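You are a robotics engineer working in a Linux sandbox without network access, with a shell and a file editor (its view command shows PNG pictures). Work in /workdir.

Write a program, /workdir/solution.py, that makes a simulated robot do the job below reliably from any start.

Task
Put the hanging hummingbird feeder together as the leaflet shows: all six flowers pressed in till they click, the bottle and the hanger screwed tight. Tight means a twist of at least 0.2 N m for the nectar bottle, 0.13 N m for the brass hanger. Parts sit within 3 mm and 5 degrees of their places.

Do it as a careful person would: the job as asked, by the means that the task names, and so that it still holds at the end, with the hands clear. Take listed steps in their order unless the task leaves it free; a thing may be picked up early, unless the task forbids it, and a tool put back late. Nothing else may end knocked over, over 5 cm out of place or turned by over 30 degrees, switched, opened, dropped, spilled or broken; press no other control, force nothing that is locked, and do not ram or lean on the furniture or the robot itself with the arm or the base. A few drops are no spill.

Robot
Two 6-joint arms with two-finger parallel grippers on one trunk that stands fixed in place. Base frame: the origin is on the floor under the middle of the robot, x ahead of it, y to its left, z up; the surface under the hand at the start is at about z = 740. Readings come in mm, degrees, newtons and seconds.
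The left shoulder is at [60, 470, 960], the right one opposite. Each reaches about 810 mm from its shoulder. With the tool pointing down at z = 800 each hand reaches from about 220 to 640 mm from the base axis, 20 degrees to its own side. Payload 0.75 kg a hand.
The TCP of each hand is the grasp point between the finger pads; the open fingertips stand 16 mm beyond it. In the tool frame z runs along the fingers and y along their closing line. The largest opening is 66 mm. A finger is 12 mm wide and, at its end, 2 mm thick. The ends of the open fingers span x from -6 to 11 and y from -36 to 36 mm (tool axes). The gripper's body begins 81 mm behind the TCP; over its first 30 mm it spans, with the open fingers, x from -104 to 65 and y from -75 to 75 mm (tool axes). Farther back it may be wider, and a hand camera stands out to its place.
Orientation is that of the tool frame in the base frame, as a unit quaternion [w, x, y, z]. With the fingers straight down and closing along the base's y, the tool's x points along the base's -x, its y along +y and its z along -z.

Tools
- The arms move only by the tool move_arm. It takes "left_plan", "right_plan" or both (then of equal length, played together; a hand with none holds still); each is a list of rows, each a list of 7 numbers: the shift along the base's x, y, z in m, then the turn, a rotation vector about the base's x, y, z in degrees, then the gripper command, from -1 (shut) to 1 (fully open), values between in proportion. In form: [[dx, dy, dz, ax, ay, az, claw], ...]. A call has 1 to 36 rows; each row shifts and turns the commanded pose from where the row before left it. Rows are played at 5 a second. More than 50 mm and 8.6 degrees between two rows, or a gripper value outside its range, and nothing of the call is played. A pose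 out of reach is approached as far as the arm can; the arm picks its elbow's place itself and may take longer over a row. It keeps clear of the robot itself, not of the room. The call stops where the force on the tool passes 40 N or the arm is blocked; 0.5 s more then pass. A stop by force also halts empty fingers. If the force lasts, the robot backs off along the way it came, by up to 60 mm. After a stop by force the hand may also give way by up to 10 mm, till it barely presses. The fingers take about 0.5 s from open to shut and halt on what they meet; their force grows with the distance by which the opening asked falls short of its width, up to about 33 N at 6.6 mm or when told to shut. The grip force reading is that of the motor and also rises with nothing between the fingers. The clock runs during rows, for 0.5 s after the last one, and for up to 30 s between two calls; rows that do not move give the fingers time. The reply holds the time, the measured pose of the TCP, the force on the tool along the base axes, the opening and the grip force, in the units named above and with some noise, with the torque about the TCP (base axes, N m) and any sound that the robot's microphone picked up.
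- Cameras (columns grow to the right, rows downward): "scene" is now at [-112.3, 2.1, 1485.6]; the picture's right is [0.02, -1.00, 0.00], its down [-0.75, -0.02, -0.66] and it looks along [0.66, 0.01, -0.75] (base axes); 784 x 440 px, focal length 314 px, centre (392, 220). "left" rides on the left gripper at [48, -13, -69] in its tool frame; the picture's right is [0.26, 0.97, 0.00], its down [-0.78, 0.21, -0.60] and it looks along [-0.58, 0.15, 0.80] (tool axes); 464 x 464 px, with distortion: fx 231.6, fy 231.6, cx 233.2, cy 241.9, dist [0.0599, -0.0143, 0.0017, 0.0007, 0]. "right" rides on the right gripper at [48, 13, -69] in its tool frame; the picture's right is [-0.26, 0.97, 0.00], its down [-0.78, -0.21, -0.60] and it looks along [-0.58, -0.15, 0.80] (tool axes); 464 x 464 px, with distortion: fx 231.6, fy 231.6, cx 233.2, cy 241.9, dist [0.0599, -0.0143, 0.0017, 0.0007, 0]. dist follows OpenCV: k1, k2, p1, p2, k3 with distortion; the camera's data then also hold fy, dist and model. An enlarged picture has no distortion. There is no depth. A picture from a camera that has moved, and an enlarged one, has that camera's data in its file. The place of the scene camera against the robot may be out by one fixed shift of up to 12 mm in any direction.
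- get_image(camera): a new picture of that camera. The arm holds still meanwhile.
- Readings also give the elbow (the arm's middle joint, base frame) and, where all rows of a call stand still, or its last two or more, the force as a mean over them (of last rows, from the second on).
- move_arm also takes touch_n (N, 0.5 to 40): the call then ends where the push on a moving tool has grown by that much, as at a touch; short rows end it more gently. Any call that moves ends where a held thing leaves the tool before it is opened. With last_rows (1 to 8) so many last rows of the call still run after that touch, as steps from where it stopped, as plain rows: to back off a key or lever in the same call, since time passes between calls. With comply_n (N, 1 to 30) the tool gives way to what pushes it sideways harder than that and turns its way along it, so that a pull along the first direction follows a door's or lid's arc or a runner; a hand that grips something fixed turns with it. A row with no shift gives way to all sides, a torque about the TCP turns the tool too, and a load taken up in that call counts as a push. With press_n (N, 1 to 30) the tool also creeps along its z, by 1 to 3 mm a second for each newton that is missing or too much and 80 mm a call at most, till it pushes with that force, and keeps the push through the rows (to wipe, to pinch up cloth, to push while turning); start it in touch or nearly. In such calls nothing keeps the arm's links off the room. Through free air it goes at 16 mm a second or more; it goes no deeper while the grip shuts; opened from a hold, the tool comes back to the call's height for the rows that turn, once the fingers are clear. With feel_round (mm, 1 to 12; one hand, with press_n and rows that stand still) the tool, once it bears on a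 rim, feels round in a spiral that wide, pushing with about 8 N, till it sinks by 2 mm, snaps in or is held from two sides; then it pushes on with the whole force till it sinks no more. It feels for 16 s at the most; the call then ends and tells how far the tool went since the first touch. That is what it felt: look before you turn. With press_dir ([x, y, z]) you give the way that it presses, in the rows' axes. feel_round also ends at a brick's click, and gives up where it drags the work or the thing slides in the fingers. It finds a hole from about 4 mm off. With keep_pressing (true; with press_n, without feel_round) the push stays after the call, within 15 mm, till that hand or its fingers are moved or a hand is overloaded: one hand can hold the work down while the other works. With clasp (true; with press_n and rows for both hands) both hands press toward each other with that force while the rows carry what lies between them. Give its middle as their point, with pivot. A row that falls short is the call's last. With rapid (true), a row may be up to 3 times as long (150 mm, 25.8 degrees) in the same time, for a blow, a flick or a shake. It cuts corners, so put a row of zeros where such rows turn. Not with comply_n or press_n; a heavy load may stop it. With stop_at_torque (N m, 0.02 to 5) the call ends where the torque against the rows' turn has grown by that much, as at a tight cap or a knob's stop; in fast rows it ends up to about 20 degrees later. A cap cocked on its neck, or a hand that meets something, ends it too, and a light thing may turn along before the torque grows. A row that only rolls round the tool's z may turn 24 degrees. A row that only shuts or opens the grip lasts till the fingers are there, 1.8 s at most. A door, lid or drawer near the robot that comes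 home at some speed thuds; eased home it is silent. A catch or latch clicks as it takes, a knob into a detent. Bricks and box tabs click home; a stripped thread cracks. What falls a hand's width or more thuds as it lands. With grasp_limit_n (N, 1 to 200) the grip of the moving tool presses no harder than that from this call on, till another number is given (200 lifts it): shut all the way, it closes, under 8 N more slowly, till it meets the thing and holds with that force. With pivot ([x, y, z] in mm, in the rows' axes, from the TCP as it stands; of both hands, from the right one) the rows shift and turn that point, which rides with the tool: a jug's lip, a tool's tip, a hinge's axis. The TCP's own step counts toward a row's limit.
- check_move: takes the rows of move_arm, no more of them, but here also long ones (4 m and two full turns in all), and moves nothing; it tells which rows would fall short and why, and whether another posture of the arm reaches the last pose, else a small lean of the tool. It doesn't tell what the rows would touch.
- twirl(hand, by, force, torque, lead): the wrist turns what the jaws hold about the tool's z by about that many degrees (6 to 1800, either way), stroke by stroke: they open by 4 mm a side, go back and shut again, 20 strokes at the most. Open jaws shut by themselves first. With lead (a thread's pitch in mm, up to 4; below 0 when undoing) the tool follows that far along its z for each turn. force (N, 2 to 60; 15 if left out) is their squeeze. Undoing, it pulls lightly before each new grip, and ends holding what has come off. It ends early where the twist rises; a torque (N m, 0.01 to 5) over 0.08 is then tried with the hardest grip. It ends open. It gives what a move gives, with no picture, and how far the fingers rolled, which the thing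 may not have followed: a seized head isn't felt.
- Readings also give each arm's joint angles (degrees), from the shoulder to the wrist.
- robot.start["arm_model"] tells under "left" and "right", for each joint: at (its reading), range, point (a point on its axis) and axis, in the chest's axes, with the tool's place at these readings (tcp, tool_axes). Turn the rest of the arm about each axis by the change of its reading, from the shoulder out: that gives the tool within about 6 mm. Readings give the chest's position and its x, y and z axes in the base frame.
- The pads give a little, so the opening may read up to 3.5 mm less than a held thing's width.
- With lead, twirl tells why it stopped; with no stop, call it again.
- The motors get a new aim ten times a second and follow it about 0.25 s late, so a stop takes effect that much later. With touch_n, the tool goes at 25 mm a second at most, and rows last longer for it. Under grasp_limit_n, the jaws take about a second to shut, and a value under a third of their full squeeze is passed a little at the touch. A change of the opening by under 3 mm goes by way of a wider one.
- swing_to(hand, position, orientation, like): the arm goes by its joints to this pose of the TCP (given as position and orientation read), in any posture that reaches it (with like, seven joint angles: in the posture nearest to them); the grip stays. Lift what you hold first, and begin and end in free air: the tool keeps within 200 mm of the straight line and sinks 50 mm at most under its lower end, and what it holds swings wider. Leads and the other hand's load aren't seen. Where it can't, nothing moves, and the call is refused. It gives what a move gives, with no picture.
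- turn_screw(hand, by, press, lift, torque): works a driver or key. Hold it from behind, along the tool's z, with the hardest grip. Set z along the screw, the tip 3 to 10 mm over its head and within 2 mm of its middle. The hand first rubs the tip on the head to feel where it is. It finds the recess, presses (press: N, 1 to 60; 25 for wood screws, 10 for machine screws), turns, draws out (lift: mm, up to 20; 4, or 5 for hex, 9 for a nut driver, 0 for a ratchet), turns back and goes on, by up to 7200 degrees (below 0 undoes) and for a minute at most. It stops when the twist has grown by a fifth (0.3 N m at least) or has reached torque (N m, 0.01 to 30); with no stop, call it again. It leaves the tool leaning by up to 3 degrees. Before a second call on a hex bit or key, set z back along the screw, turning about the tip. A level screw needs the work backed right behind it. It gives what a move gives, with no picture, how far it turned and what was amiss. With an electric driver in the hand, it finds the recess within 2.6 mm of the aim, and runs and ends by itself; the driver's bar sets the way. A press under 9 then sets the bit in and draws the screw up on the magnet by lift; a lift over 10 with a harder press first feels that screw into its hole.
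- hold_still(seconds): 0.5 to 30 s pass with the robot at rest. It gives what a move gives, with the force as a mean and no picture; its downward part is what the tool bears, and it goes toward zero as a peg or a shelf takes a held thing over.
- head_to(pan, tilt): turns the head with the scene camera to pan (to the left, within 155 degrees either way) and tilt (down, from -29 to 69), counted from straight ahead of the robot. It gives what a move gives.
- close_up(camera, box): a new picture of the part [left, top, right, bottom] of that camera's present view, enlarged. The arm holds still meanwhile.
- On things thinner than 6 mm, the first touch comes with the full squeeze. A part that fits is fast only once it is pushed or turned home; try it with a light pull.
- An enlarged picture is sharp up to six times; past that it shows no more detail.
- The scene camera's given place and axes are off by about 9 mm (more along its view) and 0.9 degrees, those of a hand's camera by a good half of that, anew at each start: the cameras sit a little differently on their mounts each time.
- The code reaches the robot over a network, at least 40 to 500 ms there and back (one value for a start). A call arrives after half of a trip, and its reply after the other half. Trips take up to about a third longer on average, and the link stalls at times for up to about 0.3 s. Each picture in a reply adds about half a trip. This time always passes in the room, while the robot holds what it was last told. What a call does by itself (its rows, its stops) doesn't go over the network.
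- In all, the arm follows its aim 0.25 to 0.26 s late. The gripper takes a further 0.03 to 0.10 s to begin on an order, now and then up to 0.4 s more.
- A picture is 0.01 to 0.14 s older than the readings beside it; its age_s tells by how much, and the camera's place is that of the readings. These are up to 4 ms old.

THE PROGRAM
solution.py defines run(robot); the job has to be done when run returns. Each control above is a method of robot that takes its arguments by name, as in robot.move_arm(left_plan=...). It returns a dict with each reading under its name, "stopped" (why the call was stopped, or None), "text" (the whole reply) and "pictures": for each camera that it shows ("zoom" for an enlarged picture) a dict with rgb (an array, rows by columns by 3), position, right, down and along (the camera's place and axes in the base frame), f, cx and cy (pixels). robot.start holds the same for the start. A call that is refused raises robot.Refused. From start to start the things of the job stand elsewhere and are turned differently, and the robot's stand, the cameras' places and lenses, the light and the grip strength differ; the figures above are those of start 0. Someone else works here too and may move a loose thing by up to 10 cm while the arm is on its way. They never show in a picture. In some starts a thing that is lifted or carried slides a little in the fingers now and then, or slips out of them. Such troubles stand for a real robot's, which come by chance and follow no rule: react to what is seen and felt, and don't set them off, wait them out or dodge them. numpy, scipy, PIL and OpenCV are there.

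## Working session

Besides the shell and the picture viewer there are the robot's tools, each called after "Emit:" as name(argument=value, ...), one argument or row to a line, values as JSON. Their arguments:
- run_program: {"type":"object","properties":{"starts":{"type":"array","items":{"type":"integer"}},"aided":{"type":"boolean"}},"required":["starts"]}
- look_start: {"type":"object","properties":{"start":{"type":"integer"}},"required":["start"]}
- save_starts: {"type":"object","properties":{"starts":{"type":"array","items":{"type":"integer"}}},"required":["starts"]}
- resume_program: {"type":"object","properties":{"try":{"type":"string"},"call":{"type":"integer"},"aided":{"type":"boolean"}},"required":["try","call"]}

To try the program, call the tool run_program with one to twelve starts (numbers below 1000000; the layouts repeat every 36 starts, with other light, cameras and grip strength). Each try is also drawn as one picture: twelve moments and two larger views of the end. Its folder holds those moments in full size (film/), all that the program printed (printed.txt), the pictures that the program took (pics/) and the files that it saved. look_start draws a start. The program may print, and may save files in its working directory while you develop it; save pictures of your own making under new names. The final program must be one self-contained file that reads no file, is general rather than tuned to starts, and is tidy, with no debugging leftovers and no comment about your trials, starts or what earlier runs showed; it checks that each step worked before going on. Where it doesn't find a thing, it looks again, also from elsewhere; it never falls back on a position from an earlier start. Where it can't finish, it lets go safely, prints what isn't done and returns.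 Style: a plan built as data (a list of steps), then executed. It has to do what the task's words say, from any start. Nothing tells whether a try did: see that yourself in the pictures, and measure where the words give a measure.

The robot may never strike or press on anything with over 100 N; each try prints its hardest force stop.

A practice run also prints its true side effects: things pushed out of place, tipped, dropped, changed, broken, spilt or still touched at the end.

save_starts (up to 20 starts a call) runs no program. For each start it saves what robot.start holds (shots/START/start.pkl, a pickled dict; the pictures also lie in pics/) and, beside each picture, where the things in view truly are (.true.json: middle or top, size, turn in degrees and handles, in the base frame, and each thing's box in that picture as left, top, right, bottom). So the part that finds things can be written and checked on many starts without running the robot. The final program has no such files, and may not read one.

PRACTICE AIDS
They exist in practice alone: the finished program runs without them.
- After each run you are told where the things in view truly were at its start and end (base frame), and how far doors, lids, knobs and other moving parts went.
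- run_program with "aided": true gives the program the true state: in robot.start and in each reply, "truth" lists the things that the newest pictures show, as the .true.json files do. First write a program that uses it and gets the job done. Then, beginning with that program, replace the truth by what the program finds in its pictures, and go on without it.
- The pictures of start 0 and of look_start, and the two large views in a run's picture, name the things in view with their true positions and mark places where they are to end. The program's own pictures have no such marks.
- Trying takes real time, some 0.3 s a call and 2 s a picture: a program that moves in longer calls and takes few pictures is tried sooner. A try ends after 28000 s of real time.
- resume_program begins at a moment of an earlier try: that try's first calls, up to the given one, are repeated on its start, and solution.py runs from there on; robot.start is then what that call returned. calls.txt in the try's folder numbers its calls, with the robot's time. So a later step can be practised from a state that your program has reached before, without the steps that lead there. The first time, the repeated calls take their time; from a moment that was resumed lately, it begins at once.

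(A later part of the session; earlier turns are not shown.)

```bash
cd /workdir && cat src/d_view.py src/e_belief.py
```

```text
# -------------------------------------------------------------------- vision

WOOD = np.array([190.0, 160.0, 115.0])


def likeness(rgb, colour):
    """How much white-balanced pixels look like a colour: above 0 they do, 1 is certain."""
    r, g, b = np.moveaxis(rgb, -1, 0)
    top = np.maximum(np.maximum(r, g), b) + 12
    if colour == RED:
        return ((r - 2 * g + b) / top - 0.10) / 0.17
    if colour == YELLOW:
        return ((np.minimum(r, g * 1.15) - b) / top - 0.47) / 0.12
    if colour == GREEN:
        return ((g - np.maximum(r, b)) / top - 0.05) / 0.15
    if colour == WHITE:
        return np.minimum((b / top - 0.72) / 0.12, (top - 100) / 30)
    return (100 - top) / 25


class Fit(NamedTuple):
    """A part's pose in a camera's frame, with how well the picture bears it out."""
    frame: np.ndarray
    information: np.ndarray = np.zeros((6, 6))
    pull: np.ndarray = np.zeros(6)
    support: float = 0.0
    seen: int = 0


class View:
    """One picture with its lens; points are in the camera's own frame."""

    def __init__(self, picture, camera, gains=1.0):
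        self.camera = camera
        self.rgb = picture["rgb"].astype(np.float32) * np.float32(gains)
        self.size = np.array(self.rgb.shape[1::-1])
        self.focal = np.array([picture["f"], picture.get("fy", picture["f"])])
        self.centre = np.array([picture["cx"], picture["cy"]]) - 0.5
        self.lens = np.array(picture.get("dist", np.zeros(5)), float)
        axes = np.stack([picture["right"], picture["down"], picture["along"]], 1)
        self.reported = pose(picture["position"], Rotation.from_matrix(axes).as_matrix())
        self.blocked = np.zeros(self.rgb.shape[:2], np.uint8)

    def project(self, points):
        flat = points[..., :2] / np.maximum(points[..., 2:], 1.0)
        x, y = flat[..., 0], flat[..., 1]
        k1, k2, p1, p2, _ = self.lens
        r2 = np.minimum(x * x + y * y, 3.0)
        bend = np.stack([2 * p1 * x * y + p2 * (r2 + 2 * x * x),
                         p1 * (r2 + 2 * y * y) + 2 * p2 * x * y], -1)
        return (flat * (1 + k1 * r2 + k2 * r2 * r2)[..., None] + bend) * self.focal + self.centre

    def rays(self, pixels):
        flat = (np.asarray(pixels, float).reshape(-1, 1, 2) - self.centre) / self.focal
        flat = cv2.undistortPoints(flat, np.eye(3), self.lens)[:, 0]
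        return unit(np.c_[flat, np.ones(len(flat))])

    def sample(self, pixels):
        pixels = pixels.astype(np.float32)
        return cv2.remap(self.rgb, pixels[..., 0], pixels[..., 1], cv2.INTER_LINEAR,
                         borderMode=cv2.BORDER_REPLICATE)

    def shows(self, pixels, margin=3):
        inside = ((pixels > margin) & (pixels < self.size - 1 - margin)).all(-1)
        index = np.clip(np.nan_to_num(pixels), 0, self.size - 1).astype(int)
        return inside & (self.blocked[index[..., 1], index[..., 0]] == 0)

    def scale(self, point):
        """Pixels to the mm at a point."""
        return self.focal[0] / max(point[2], 20.0)

    def normals(self, frame, points, tangents):
        step = self.project(apply(frame, points + 0.05 * tangents)) - self.project(apply(frame, points))
        return unit(step) @ [[0, 1], [-1, 0]]

    def cast(self, things, pixels):
        """Colour, distance and index of the first of these (shape, frame) pairs at each pixel."""
        rays = self.rays(pixels)
        colours, owners = np.full(len(rays), NOTHING), np.full(len(rays), -1)
        depths = np.full(len(rays), np.inf)
        for index, (shape, frame) in enumerate(things):
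            near = np.flatnonzero(norm(np.cross(rays, apply(frame, shape.middle)), axis=1) < shape.extent + 1)
            if len(near):
                colour, depth = shape.cast(inv(frame)[:3, 3], rays[near] @ frame[:3, :3])
                first = depth < depths[near]
                colours[near[first]], depths[near[first]], owners[near[first]] = colour[first], depth[first], index
        return colours, depths, owners

    def outline(self, shape, frame, others=()):
        """Points of the part where one colour borders on another, with their normals."""
        eye = inv(frame)[:3, 3]
        spacing = min(5.0 / self.scale(apply(frame, shape.middle)), shape.radius / 5)
        points, tangents = shape.contour(eye, spacing)
        pixels, normals = self.project(apply(frame, points)), self.normals(frame, points, tangents)
        keep = self.shows(pixels) & (apply(frame, points)[:, 2] > 20)
        points, pixels, normals = points[keep], pixels[keep], normals[keep]
        if len(points) == 0:
            return points, normals, np.zeros((0, 2), int)
        things, across = [(shape, frame), *others], np.array([-1, 1])[:, None, None] * normals
        colours, depths, owners = (a.reshape(2, -1) for a in self.cast(things, pixels + 0.1 * across))
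        width = np.where((colours == WHITE) & (owners > 0), 6.0, 1.5)
        farther = self.cast(things, pixels + width[..., None] * across)[0].reshape(2, -1)
        keep = (colours[0] != colours[1]) & (colours == farther).all(0) & (owners == 0).any(0)
        keep &= norm(points - eye, axis=1) < depths.min(0) + 4
        return points[keep], normals[keep], colours[:, keep].T

    def edges(self, pixels, normals, sides, span):
        """Offsets along the normals to the nearest strong edge between the expected colours."""
        step = max(0.5, span / 14)
        gap = int(round(max(1.0, self.focal[0] / 1300, step) / step))
        count = int(span / step) + 2 * gap
        offsets = np.arange(-count, count + 1) * step
        strips = self.sample(pixels[:, None] + offsets[None, :, None] * normals[:, None])
        smooth = ndimage.gaussian_filter1d(strips, gap * 0.6, axis=1, mode="nearest")
        strength = norm(smooth[:, 3 * gap:-gap] - smooth[:, gap:-3 * gap], axis=2)
        before, after = smooth[:, :-4 * gap], smooth[:, 4 * gap:]
        offsets = offsets[2 * gap:-2 * gap]
        contrast = np.zeros_like(strength)
        for side, (own, other) in enumerate(((before, after), (after, before))):
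            for colour in set(sides[:, side]) - {NOTHING}:
                rows = sides[:, side] == colour
                if colour == DARK:
                    change = 2 * np.log((other[rows].max(2) + 5) / (own[rows].max(2) + 5))
                else:
                    inside = np.minimum(likeness(own[rows], colour), 1.4)
                    change = np.minimum(inside - likeness(other[rows], colour), 2 * inside + 2)
                contrast[rows] = np.maximum(contrast[rows], np.clip(change - 0.25, 0, 1))
        peaks = np.zeros_like(strength, bool)
        peaks[:, 1:-1] = (strength[:, 1:-1] >= strength[:, :-2]) & (strength[:, 1:-1] > strength[:, 2:])
        merit = peaks * contrast * np.sqrt(strength) * (1 - 0.5 * (offsets / span) ** 2)
        best = np.clip(merit.argmax(1), 1, len(offsets) - 2)
        rows = np.arange(len(pixels))
        low, mid, high = (strength[rows, best + k] for k in (-1, 0, 1))
        fine = np.clip(0.5 * (high - low) / np.maximum(2 * mid - low - high, 1e-6), -0.5, 0.5)
        return offsets[best] + fine * step, merit[rows, best] > 0.5

    def align(self, outline, placed, doubt, reach, close):
        """Pull an outline onto the picture's edges, which lie within reach (pixels).

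        placed(change) is the pose for six small changes, whose prior covariance is doubt.
        """
        prior, change = inv(doubt), np.zeros(6)
        blur = max(1.0, self.focal[0] / 700)
        spans = np.geomspace(max(reach, 3 * blur), 2.5 * blur, 4)
        for span in [*spans, spans[-1]]:
            points, normals, sides = outline(placed(change))
            if len(points) < 8:
                return Fit(placed(np.zeros(6)))
            pixels = self.project(apply(placed(change), points))
            offsets, found = self.edges(pixels, normals, sides, span)
            slopes = np.stack([((self.project(apply(placed(change + 0.01 * e), points)) - pixels)
                                * normals).sum(1) / 0.01 for e in np.eye(6)], 1)
            noise, step = max(span / 4, 0.6 * blur), np.zeros(6)
            for _ in range(5):
                weights = found / (1 + ((slopes @ step - offsets) / noise) ** 2) ** 2 / noise ** 2
                weights *= min(1.0, 60 / len(points))
                information = (slopes.T * weights) @ slopes
                step = np.linalg.solve(information + prior, (slopes.T * weights) @ offsets - prior @ change)
            change = change + step
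        agree = found & (abs(slopes @ step - offsets) < max(1.2 * blur, close))
        return Fit(placed(change), information, prior @ change, float(agree.mean()), int(agree.sum()))

    def refine(self, shape, frame, doubt, reach=3.0, others=()):
        """Fit a part whose edges lie within reach (mm) of where frame puts them."""
        scale = self.scale(apply(frame, shape.middle))
        return self.align(lambda at: self.outline(shape, at, others),
                          lambda change: nudged(frame, change, shape.middle), doubt, reach * scale, 0.35 * scale)

    def match(self, shape, frame, reach, others=()):
        """Slide a part's colours over the picture by up to reach (mm): the best pose and its score."""
        middle = apply(frame, shape.middle)
        corners = np.clip(self.project(apply(frame, shape.hull)), -20, self.size + 20)
        cell = max(1.0, np.ptp(corners, axis=0).max() / (40 + shape.extent / 3))
        count = np.ceil(np.ptp(corners, axis=0) / cell).astype(int) + 9
        slide = int(min(reach * self.scale(middle) / cell, 120)) + 1
        pixels = grid(*(np.arange(-slide, n + slide) - 4 for n in count)) * cell + corners.min(0)
        drawn = self.cast([(shape, frame), *others], pixels[slide:-slide, slide:-slide])
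        colours, _, owners = (a.reshape(count) for a in drawn)
        rgb, shown = self.sample(pixels), self.shows(pixels, 0).astype(np.float32)
        hits, weights = np.zeros((2, 2 * slide + 1, 2 * slide + 1))
        for colour in shape.colours:
            inside = (colours == colour) & (owners == 0)
            if inside.sum() > 3:
                band = ndimage.binary_dilation(inside, iterations=3) & (colours != colour)
                alike = 0.5 + likeness(rgb, colour)
                if colour == DARK:
                    alike = 3 - 3.5 * rgb.max(2) / (ndimage.grey_closing(rgb.max(2), size=11) + 1)
                    band[:] = False
                alike = np.clip(alike, 0, 1).astype(np.float32) * shown
                template = inside - band * (0.2 if colour == WHITE else 0.8)
                area = cv2.matchTemplate(shown, inside.astype(np.float32), cv2.TM_CCORR)
                share = cv2.matchTemplate(alike, template.astype(np.float32), cv2.TM_CCORR)
                hits += share / np.maximum(area, 0.7 * inside.sum()) * inside.sum() ** 0.25
                weights += inside.sum() ** 0.25
        scores = hits / np.maximum(weights, 1e-9)
        best = np.array(np.unravel_index(scores.argmax(), scores.shape))
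        ray = self.rays(self.project(middle) + (best - slide) * cell)[0]
        return shifted(frame, ray * middle[2] / ray[2] - middle), float(scores.max())

    def quality(self, shape, fit, others):
        """How well both the edges and the colours bear a fit out, up to 1."""
        return fit.support * self.match(shape, fit.frame, 0, others)[1] if fit.seen > 10 else 0.0

    def clutter(self, kind, frame, others):
        """The share of a small part's surroundings that has its colour and is no known part: cloth or leaves."""
        if kind.colour == RED:
            return 0.0
        middle = apply(frame, kind.shape.middle)
        circle = np.array([about_z(angle)[:2, 0] for angle in range(0, 360, 10)]) * self.scale(middle)
        pixels = np.array([self.project(middle) + circle * (kind.shape.extent + gap) for gap in (4, 9, 14, 19)])
        alike = np.maximum(*(likeness(self.sample(pixels), colour) for colour in (YELLOW, GREEN))).ravel() > -0.5
        return np.mean(alike & (self.cast(others, pixels)[2] < 0))

    def find_fingers(self, tool, opening):
        """Fit the fingertips; tool is about where the tool frame lies in the camera's."""
        points, tangents = [], []
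        for side in (-1, 1):
            edge = (FINGER_EDGE + [0, opening / 2, 0]) * [1, side, 1]
            for first, count in ((0, 14), (1, 5), (3, 14)):
                points += list(np.linspace(edge[first], edge[first + 1], count + 2)[1:-1])
                tangents += [unit(edge[first + 1] - edge[first]) * side] * count
        points, tangents = np.array(points), np.array(tangents)
        guesses = [shifted(tool, offset) for offset in grid(*[np.arange(-12, 13, 2.0)] * 3).reshape(-1, 3)]
        pixels = self.project(np.array([apply(guess, points) for guess in guesses]))
        across = 4 * self.normals(tool, points, tangents)
        lighter = np.log((self.sample(pixels - across).max(2) + 5) / (self.sample(pixels + across).max(2) + 5))
        guess = guesses[np.clip(lighter, -0.3, 0.5).sum(1).argmax()]
        sides = np.tile([NOTHING, DARK], (len(points), 1))
        return self.align(lambda at: (points, self.normals(at, points, tangents), sides),
                          lambda change: nudged(guess, change), np.diag([25, 25, 25, 1, 1, 1.0]), 8, 1)

    def block_fingers(self, tool, opening):
        """Mark what the fingers hide."""
        wedges = []
        for side in (-1, 1):
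            edge = self.project(apply(tool, (FINGER_EDGE + [0, opening / 2, 0]) * [1, side, 1]))
            ends = [edge[a] + 900 * unit(edge[a] - edge[b]) for a, b in ((4, 3), (0, 1))]
            wedges.append(np.r_[edge, ends].round().astype(np.int32))
        for wedge in wedges if opening > 15 else [cv2.convexHull(np.concatenate(wedges))]:
            cv2.fillPoly(self.blocked, [wedge], 1)
        grey = (self.rgb.max(2) < 105) & (np.ptp(self.rgb, axis=2) < 22)
        bulge = cv2.morphologyEx(grey.astype(np.uint8), cv2.MORPH_OPEN, np.ones((17, 17)))
        self.blocked |= bulge & cv2.dilate(self.blocked, np.ones((61, 61)))
        self.blocked = cv2.dilate(self.blocked, np.ones((7, 7)))


# ---------------------------------------------------------------- estimation

def variance(shift, turning):
    """Covariance of three shifts and three turns; each is one deviation or three."""
    return np.diag(np.r_[np.broadcast_to(shift, 3), np.broadcast_to(turning, 3)] ** 2.0)


def swivel(doubt, lever):
    """A covariance about one point, carried over to a point that lies this far from it."""
    carry = np.eye(6)
    carry[:3, 3:] = np.radians(np.cross(np.eye(3), lever).T)
    return carry @ doubt @ carry.T


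class Belief:
    """A Kalman filter over named blocks of six errors: of cameras, joints and parts."""

    def __init__(self):
        self.rows, self.mean, self.covariance = {}, np.zeros(0), np.zeros((0, 0))

    def __getitem__(self, name):
        return self.mean[self.rows[name]]

    def fade(self, name, keep, fresh):
        """Keep a share of what is known of a block and add fresh doubt."""
        if name not in self.rows:
            self.rows[name] = np.arange(6) + len(self.mean)
            self.mean, self.covariance = np.pad(self.mean, (0, 6)), np.pad(self.covariance, (0, 6))
        rows = self.rows[name]
        self.mean[rows] *= keep
        self.covariance[rows] *= keep
        self.covariance[:, rows] *= keep
        self.covariance[np.ix_(rows, rows)] += fresh

    def slopes(self, names, function):
        value, slopes = function(), np.zeros((6, len(self.mean)))
        for row in np.concatenate([self.rows[name] for name in dict.fromkeys(names)]):
            self.mean[row] += 1e-3
            slopes[:, row] = (function() - value) / 1e-3
            self.mean[row] -= 1e-3
        return value, slopes

    def doubt(self, names, function):
        _, slopes = self.slopes(names, function)
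        return slopes @ self.covariance @ slopes.T

    def learn(self, names, miss, noise, gate=40.0):
        """Take in that miss() should be zero, unless that is too much of a surprise."""
        before = self.mean.copy()
        for _ in range(2):
            value, slopes = self.slopes(names, miss)
            value = value + slopes @ (before - self.mean)
            weight = inv(slopes @ self.covariance @ slopes.T + noise)
            gain = self.covariance @ slopes.T @ weight
            self.mean = before - gain @ value
        if value @ weight @ value > gate:
            self.mean = before
            return False
        rest = np.eye(len(before)) - gain @ slopes
        self.covariance = rest @ self.covariance @ rest.T + gain @ noise @ gain.T
        return True

    def learn_fit(self, names, predict, fit, about, blur):
        """Take in a fit of what predict() places in the camera's frame; blur is the model's error."""
        noise = inv(fit.information + 1e-4 * np.eye(6))
        return self.learn(names, lambda: difference(fit.frame, predict(), about) - noise @ fit.pull, noise + blur)


class Part:
    """A part at rest on the table, or riding on a carrier: an arm or another part."""

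    def __init__(self, name, belief, frame, doubt):
        self.name, self.kind, self.shape = name, KINDS[name], KINDS[name].shape
        self.belief, self.fitted, self.threaded = belief, False, False
        self.put(frame, doubt)

    def put(self, frame, doubt, carrier=None):
        """Start afresh from a pose; doubt is in the axes of the carrier, or else of the base."""
        self.carrier, self.anchored = carrier, inv(carrier.frame()) @ frame if carrier else frame
        self.belief.fade(self, 0.0, doubt)

    def loosen(self, doubt):
        """Allow for its having moved."""
        self.belief.fade(self, 1.0, doubt)

    def blocks(self):
        return [self] + (self.carrier.blocks() if self.carrier else [])

    def root(self):
        """What it stands or moves with."""
        return self.carrier.root() if isinstance(self.carrier, Part) else self.carrier or self

    def local(self):
        """Its pose in the carrier's frame."""
        middle = pose(apply(self.anchored, self.shape.middle))
        return nudged(middle, self.belief[self]) @ inv(middle) @ self.anchored

    def frame(self):
        return self.carrier.frame() @ self.local() if self.carrier else self.local()

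    def middle(self):
        return apply(self.frame(), self.shape.middle)
```

```bash
cd /workdir && cat src/f_arm.py; cat exp/trace.py exp/full.py; cat tr.sh; cat t19.py
```

```text
# ---------------------------------------------------------------------- arms

class Arm:
    """One arm: its readings, its true pose by the belief, and moves that allow for its friction."""

    FLEX = variance(0.9, 0.25)
    PLAY = np.array([0.13, 1.1, 0.4, 0.2, 0.25, 0.2])
    LEAST_MOVE = np.array([0.0, 0.5, 0.9, 0.7, 0.0, 0.7])

    def __init__(self, robot, hand, belief):
        self.robot, self.hand, self.belief = robot, hand, belief
        self.kinematics = Kinematics(robot.start["arm_model"][hand], np.array(robot.start["chest position"]))
        belief.fade((hand, "joints"), 0.0, variance((1.5, 2.0, 2.0), (2.0, 2.0, 3.0)))
        belief.fade((hand, "flex"), 0.0, self.FLEX)
        belief.fade((hand, "mount"), 0.0, variance(3.5, 0.4))
        self.lead, self.claw, self.q = np.zeros(6), WIDE_OPEN, None
        self.read(robot.start)
        self.mount = inv(self.kinematics.tool(self.q)) @ View(robot.start["pictures"][hand], hand).reported

    def read(self, reply):
        w, *xyz = reply[self.hand + "_orientation"]
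        q = self.kinematics.joints(pose(reply[self.hand + "_position"], Rotation.from_quat([*xyz, w]).as_matrix()))
        if self.q is not None:
            keep = np.exp(-norm(q - self.q) / 60)
            self.belief.fade((self.hand, "flex"), keep, (1 - keep ** 2) * self.FLEX)
        self.q, self.reply = q, reply
        self.opening, self.force = reply[self.hand + "_opening"], np.array(reply[self.hand + "_force"])

    def tool(self, q=None):
        """Where the tool truly is at these readings."""
        q = self.q if q is None else q
        return nudged(self.kinematics.tool(q + self.belief[self.hand, "joints"]), self.belief[self.hand, "flex"])

    def frame(self):
        return self.tool()

    def blocks(self):
        return [(self.hand, "joints"), (self.hand, "flex")]

    def joints(self, tool):
        """The readings at which the tool truly has this pose."""
        flex = nudged(np.eye(4), self.belief[self.hand, "flex"])
        return self.kinematics.joints(tool @ inv(flex)) - self.belief[self.hand, "joints"]

    def slack(self, tool):
        offsets = self.belief[self.hand, "joints"]
        q = self.kinematics.joints(tool)
        return min(self.kinematics.slack(q), self.kinematics.slack(q - offsets))

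    def camera(self):
        """The hand camera in the tool frame."""
        return nudged(self.mount, self.belief[self.hand, "mount"])

    def line(self, start, end, step=20.0):
        """Joint readings along a straight line of the tool."""
        gap = difference(start, end)
        count = int(max(norm(gap[:3]) / step, norm(gap[3:]) / 5)) + 1
        path = [self.joints(blend(start, end, (k + 1) / count)) for k in range(count)]
        return list(self.kinematics.limited(path))

    def arc(self, start, end, step=35.0):
        """Joint readings along an eased straight line of the joints."""
        gap = difference(self.tool(start), self.tool(end))
        count = int(1.5 * max(norm(gap[:3]) / step, abs(end - start).max() / 9, norm(gap[3:]) / 7.5)) + 1
        return [start + (end - start) * (0.5 - 0.5 * np.cos(np.pi * (k + 1) / count)) for k in range(count)]

    def send(self, rows, **options):
        plan = [[*(row[:3] / 1000), *row[3:], 2 * self.claw / WIDE_OPEN - 1] for row in rows]
        self.read(self.robot.move_arm(**{self.hand + "_plan": np.array(plan).tolist()}, **options))
        return self.reply["stopped"]

    def follow(self, path, settle=0, **options):
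        """Go through these joint readings; the command leads each joint by its play. Tells of a stop."""
        aims, last, lead = [self.q + self.lead], self.q, self.lead
        for q in path:
            moving = abs(q - last) > 0.02
            lead = np.where(moving, np.sign(q - last) * self.PLAY, lead)
            last = np.where(moving, q, last)
            aims.append(q + lead)
        rows = []
        for a, b in itertools.pairwise(self.kinematics.tool(aim) for aim in aims):
            row = np.r_[b[:3, 3] - a[:3, 3], turn_vector(b[:3, :3] @ a[:3, :3].T)]
            count = int(max(norm(row[:3]) / 49, norm(row[3:]) / 8.5)) + 1
            rows += [row / count] * count
        rows += [np.zeros(6)] * settle
        for first in range(0, len(rows), 36):
            if self.send(rows[first:first + 36], **options):
                self.lead = np.zeros(6)
                return self.reply["stopped"]
        self.lead = lead
        return None

    def step_to(self, goal, point):
        """Readings that bring a point of the tool to its goal without tiny moves of joints that stick."""
        def miss(q):
            tool = self.tool(q)
            return np.r_[(apply(tool, point) - apply(goal, point)) * (1, 1, 0.5),
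                         0.2 * turn_vector(tool[:3, :3] @ goal[:3, :3].T)]

        q, free = self.kinematics.limited(self.joints(goal)), np.ones(6, bool)
        slopes = np.stack([miss(q + 0.01 * e) - miss(q) for e in np.eye(6)], 1) / 0.01
        for joint in (5, 3, 2, 1):
            if abs(q - self.q)[joint] < self.LEAST_MOVE[joint]:
                q[joint], free[joint] = self.q[joint], False
                q[free] -= np.linalg.lstsq(slopes[:, free], miss(q), rcond=None)[0]
        return q

    def reach(self, goal, point=FINGERTIP, tolerance=0.8, step=15.0, tries=4):
        """Go straight to a true pose and correct what the readings show to be missing."""
        for _ in range(tries):
            q = self.step_to(goal, point)
            if self.follow(self.line(self.tool(), self.tool(q), step), settle=2):
                break
            miss = apply(goal, point) - apply(self.tool(), point)
            if norm(miss[:2]) < tolerance and abs(miss[2]) < 4.5:
                break
        return self.reply["stopped"]

    def pushing(self, force):
        """The options that make a call push straight down."""
        lower = self.kinematics.tool(self.joints(shifted(self.tool(), -10 * UP)))
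        return {"press_n": force, "press_dir": unit(lower[:3, 3] - self.kinematics.tool(self.q)[:3, 3]).tolist()}

    def press(self, force, rows, **options):
        """Creep straight down till the tool pushes with this force."""
        self.lead = np.zeros(6)
        return self.send(np.zeros((rows, 6)), **self.pushing(force), **options)

    def twist(self, centre, angle, step, force):
        """Turn clockwise about an upright axis while pushing down."""
        start, count = shifted(self.tool(), -centre), int(np.ceil(angle / step))
        path = [self.joints(pose(centre, about_z(-angle * (k + 1) / count)) @ start) for k in range(count)]
        return self.follow(path, **self.pushing(force))

    def torque(self):
        """The twist that the wrist bears against a clockwise turn."""
        return -self.kinematics.tool(self.q)[:3, 2] @ self.reply[self.hand + "_ft_torque"]

    def grip(self, opening, **options):
        self.claw = float(np.clip(opening, 0, WIDE_OPEN))
        self.send(np.zeros((2, 6)), **options)
import io, copy, gzip, pickle, time, sys, traceback, os, json
class Rec:
    def __init__(s,robot):
        s.robot=robot; s.start=robot.start; s.Refused=robot.Refused; s.log=[('start',{},dict(robot.start))]; s.truth=[]; s.base=0
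    def __getattr__(s,n):
        if n.startswith('__'): raise AttributeError(n)
        def f(**k):
            r=getattr(s.robot,n)(**k); s.log.append((n,k,{x:y for x,y in r.items() if x!='pictures'}))
            t=r.get('truth')
            if t: s.truth=t['things'] if isinstance(t,dict) else t
            return r
        return f
    def __getstate__(s): return {}
    def __setstate__(s,d): pass
OUT=open('trace.txt','w')
def say(*a): print(*a,file=OUT,flush=True)
def r1(a,n=1): return str(np.round(a,n).tolist()).replace(', ',',')
def truth_miss(R,p):
    T=[t for t in R.truth if p.name in t['name'].split()]
    if not T: return ''
    t=min(T,key=lambda t:norm(p.middle()-t['centre']))
    return f"{r1(p.middle()-t['centre'])} tilt {tilt_of(p.frame()):.1f}/{t['tilt']}"
SHOTS=[]
def overlay_(v,items):
    im=np.clip(v.rgb,0,255).astype(np.uint8)[:,:,::-1].copy()
    for sh,fr in items:
        if apply(fr,sh.middle)[2]<20: continue
        P,n,s=v.outline(sh,fr,[i for i in items if i[1] is not fr])
        for u in v.project(apply(fr,P)): cv2.circle(im,tuple(np.round(u*16).astype(int)),10,(255,0,0),-1,cv2.LINE_AA,4)
    return im
def ncall(R): return R.base+len(R.log)-1
def install(R):
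    obs=World.observe
    def observe(W,view,*a,**k):
        n=ncall(R); before=io.BytesIO(); Pk(before).dump(W)
        r=obs(W,view,*a,**k)
        if view.camera!='scene' and any(x is not None and not x and p.name!='basin' and norm(p.middle()-W.arms[view.camera].tool()[:3,3])<p.shape.extent+45 for p,x in r.items()):
            v=copy.copy(view); v.rgb=np.round(view.rgb/W.gains[view.camera]).astype(np.uint8)
            with gzip.open(f'snap{n}.gz','wb',3) as f: f.write(before.getvalue()); Pk(f).dump(v)
        say(f'  look#{n} {view.camera[0]}',' '.join((p.name[:3].upper() if x else p.name[:3])+('*' if isinstance(p.carrier,Arm) else '') for p,x in r.items() if x is not None))
        near=[p for p,x in r.items() if x is not None and (view.camera=='scene' or norm(p.middle()-W.arms[view.camera].tool()[:3,3])<p.shape.extent+75)]
        if R.truth and near: say('      ',' | '.join(f'{p.name[:3]} {truth_miss(R,p)}' for p in near[:4]))
        im=overlay_(view,W.things(view)); cv2.putText(im,str(n),(4,18),0,.6,(255,255,255),2); cv2.imwrite(f'look{n:04d}.jpg',im,[1,80])
        return r
    World.observe=observe
    read=Arm.read
    def rd(a,reply):
        read(a,reply)
        if len(R.log)>1:
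            n,k,_=R.log[-1]; o={x:y for x,y in k.items() if not x.endswith('_plan') and x not in('press_dir','hand')}
            ex=extra(R)
            say(f"    #{ncall(R)} {n[:5]} {a.hand[0]} rows {len(k.get(a.hand+'_plan',[]))} {o or ''} tcp {r1(a.tool()[:3,3])} F {r1(a.force,0)} T {a.torque():.2f} open {a.opening} {ex or ''}")
    Arm.read=rd
    for cls in Worker.__subclasses__()+[Worker]:
      for name,f in list(vars(cls).items()):
        if callable(f) and not name.startswith('_') and name not in('named','look','approach','travel','bring','make_way','slide','park','held','grips','check','base','goal','seat','height','clicked','do','work','carry_out','lift','search','turned_along','clear_site','keep_site','fetch'):
            def wrapf(f,name):
                def g(self,*a,**k):
                    say(f'{name}',*[x.name if isinstance(x,(Part,)) else f'{x.arm.hand} spin {x.spin:.0f} slant {x.slant:.0f} cost {x.cost:.0f}' if isinstance(x,Grasp) else x.hand if isinstance(x,Arm) else x.part if isinstance(x,Step) and len(a)==1 else '' for x in a],f'@{ncall(R)} cpu {time.process_time():.0f}')
                    try: return f(self,*a,**k)
                    except Trouble as e:
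                        if not hasattr(e,'said'): say(f'= TROUBLE @{ncall(R)} in {name}:',e.args[0][:150]); e.said=1
                        raise
                return g
            if not isinstance(vars(cls)[name],(staticmethod,classmethod)): setattr(cls,name,wrapf(f,name))
class Pk(pickle.Pickler):
    def persistent_id(s,o):
        if isinstance(o,Rec): return 'robot'
        for n,k in KINDS.items():
            if o is k: return 'kind:'+n
            if o is k.shape: return 'shape:'+n
        if isinstance(o,type) and o.__name__ in globals() and globals()[o.__name__] is o and o.__module__==Arm.__module__: return 'class:'+o.__name__
def checkpoint(R,obj,tag=''):
    with open(f'state{ncall(R)}.pkl','wb') as f: Pk(f).dump(obj)
    say('CHECKPOINT',ncall(R),tag)
def restore(R,path):
    class U(pickle.Unpickler):
        def persistent_load(s,i):
            if i=='robot': return R
            a,b=i.split(':'); return KINDS[b] if a=='kind' else KINDS[b].shape if a=='shape' else globals()[b]
    R.base=int(path.split('state')[-1][:-4]); return U(open(path,'rb')).load()
def finish(R): pickle.dump(dict(log=R.log),open('log.pkl','wb'))

def tr(R,*names):
    return ' | '.join(f"{t['name'].split()[-1][:3]} {r1(t['centre'],0)} y{t['yaw']:.0f} t{t['tilt']}" for t in R.truth if any(n in t['name'].split() for n in names))
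def extra(R): return ' '.join(l for l in R.log[-1][2]['text'].split('\n') if not l.startswith(('left_','right_','left j','right j','chest','head','time','truth','stops so'))).replace('; the commanded pose is now the measured one','').replace('the left tool went since the first touch','went').replace(' (left hand)','')[:300]

def extra(R): return ' '.join(l for l in R.log[-1][2]['text'].split('\n') if not l.startswith(('left_','right_','left j','right j','chest','head','time','truth','stops so'))).replace('; the commanded pose is now the measured one','').replace('tool went since the first touch','went').replace(' (left hand)','').replace(' (right hand)','')[:170]
RESUME=None
def true_rel(R,p):
    T=[t for t in R.truth if p.name in t['name'].split()]; B=[t for t in R.truth if 'basin' in t['name'] or 'cover' in t['name'] and p.name not in('cover','ring','basin')]
    if not T or not B: return '?'
    t=min(T,key=lambda t:norm(p.middle()-t['centre'])); d=np.array(t['centre'])-B[0]['centre']
    return f"r{norm(d[:2]):.0f}z{t['centre'][2]:.0f}t{t['tilt']}"
def run(robot):
    R=Rec(robot); install(R); first=0
    if RESUME:
        w,first=restore(R,RESUME)
        for a in w.arms: a.reply=robot.start
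    else: w=Assembler(R)
    do=w.do; h=Assembler.height
    def height(s,p,st):
        v=h(s,p,st); say(f'   height {v:.1f} entry {st.entry} true {true_rel(R,p)}'); return v
    Assembler.height=height
    def rel():
        y={t['name'].split()[-1]:t['yaw'] for t in R.truth}; return f"rel {(y.get('bottle',0)-y.get('basin',0))%360:.0f}/{(y.get('hanger',0)-y.get('bottle',0))%360:.0f}"
    tw=Arm.twist
    def twist(a,*x): r=tw(a,*x); say('     twist',f'{x[3]:.0f} {a.torque():.2f}',rel()); return r
    Arm.twist=twist
    cf=Assembler.confirm
    def confirm(s,p,*x):
        if p.kind.screwed: say('     after',rel())
        return cf(s,p,*x)
    Assembler.confirm=confirm
    def step(st):
        k=next(i for i,x in enumerate(PLAN) if x is st); w.__dict__.pop('do'); checkpoint(R,(w,k),st.part); w.do=step
        n=ncall(R); ok=do(st); p=w.named(st.part,True)
        say(f"= {st.part} {'ok' if ok else 'FAILED'} {n}-{ncall(R)}",*[true_rel(R,q) for q in p]); return ok
    w.do=step
    try: say('= left',[s.part for s in w.work(PLAN[first:])],f'cpu {time.process_time():.0f}')
    except Exception: say('= CRASH',traceback.format_exc()[-900:].replace('\n','\n= '))
#!/bin/bash
# tr.sh NNN: troubles only
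for d in /workdir/runs/$1_start*; do echo "$(basename $d): $(grep '^= \(TROUBLE\|CRASH\|left\)' $d/trace.txt | sed 's/= TROUBLE //; s/the //g; s/ in [a-z_]*:/:/; s/; commanded.*//; s/is not where it was/gone/; s/ arm was stopped.*hand)//' | cut -c1-70 | tr '\n' ';')"; done
from fitshape import *
run,call,name,k=sys.argv[1].replace('_','_start'),sys.argv[2],sys.argv[3],int(sys.argv[4])
w,n=state(f'runs/{run}/state{call}.pkl'); W=w.world; P=w.planner
if k>=0:
    v=W.develop(list(surveys(run))[k],'scene'); W.find_boards(v); W.review(v); W.detect(v); W.find_room(v)
p=w.named(name,False)[0]; print(p.middle(),tilt_of(p.frame()),p.frame()[:3,2],P.site,P.fitter.hand)
G=P.grasps(p); print([(g.arm.hand[0],round(g.slant),round(g.cost)) for g in G])
up=p.frame()[2,:3]; tilt=tilt_of(p.frame())
for a in w.arms:
  for spin,slope in [(heading(-up), tilt), (heading(up), -tilt)]:
    o=[]
    for lean in P.TILTS[:13]:
        t=p.frame()@grasp_frame(p.kind,spin,wrap(slope+lean)); g=P.arm_gaps(a,t,p.kind.width+7,P.obstacles())
        if a.slack(t)>0: o.append(f'{wrap(slope+lean):.0f}:{a.slack(t):.0f}/{g.min():.0f}#{g.argmin()}')
    print(a.hand,*o)
print(P.relay(p,G).cost)
```

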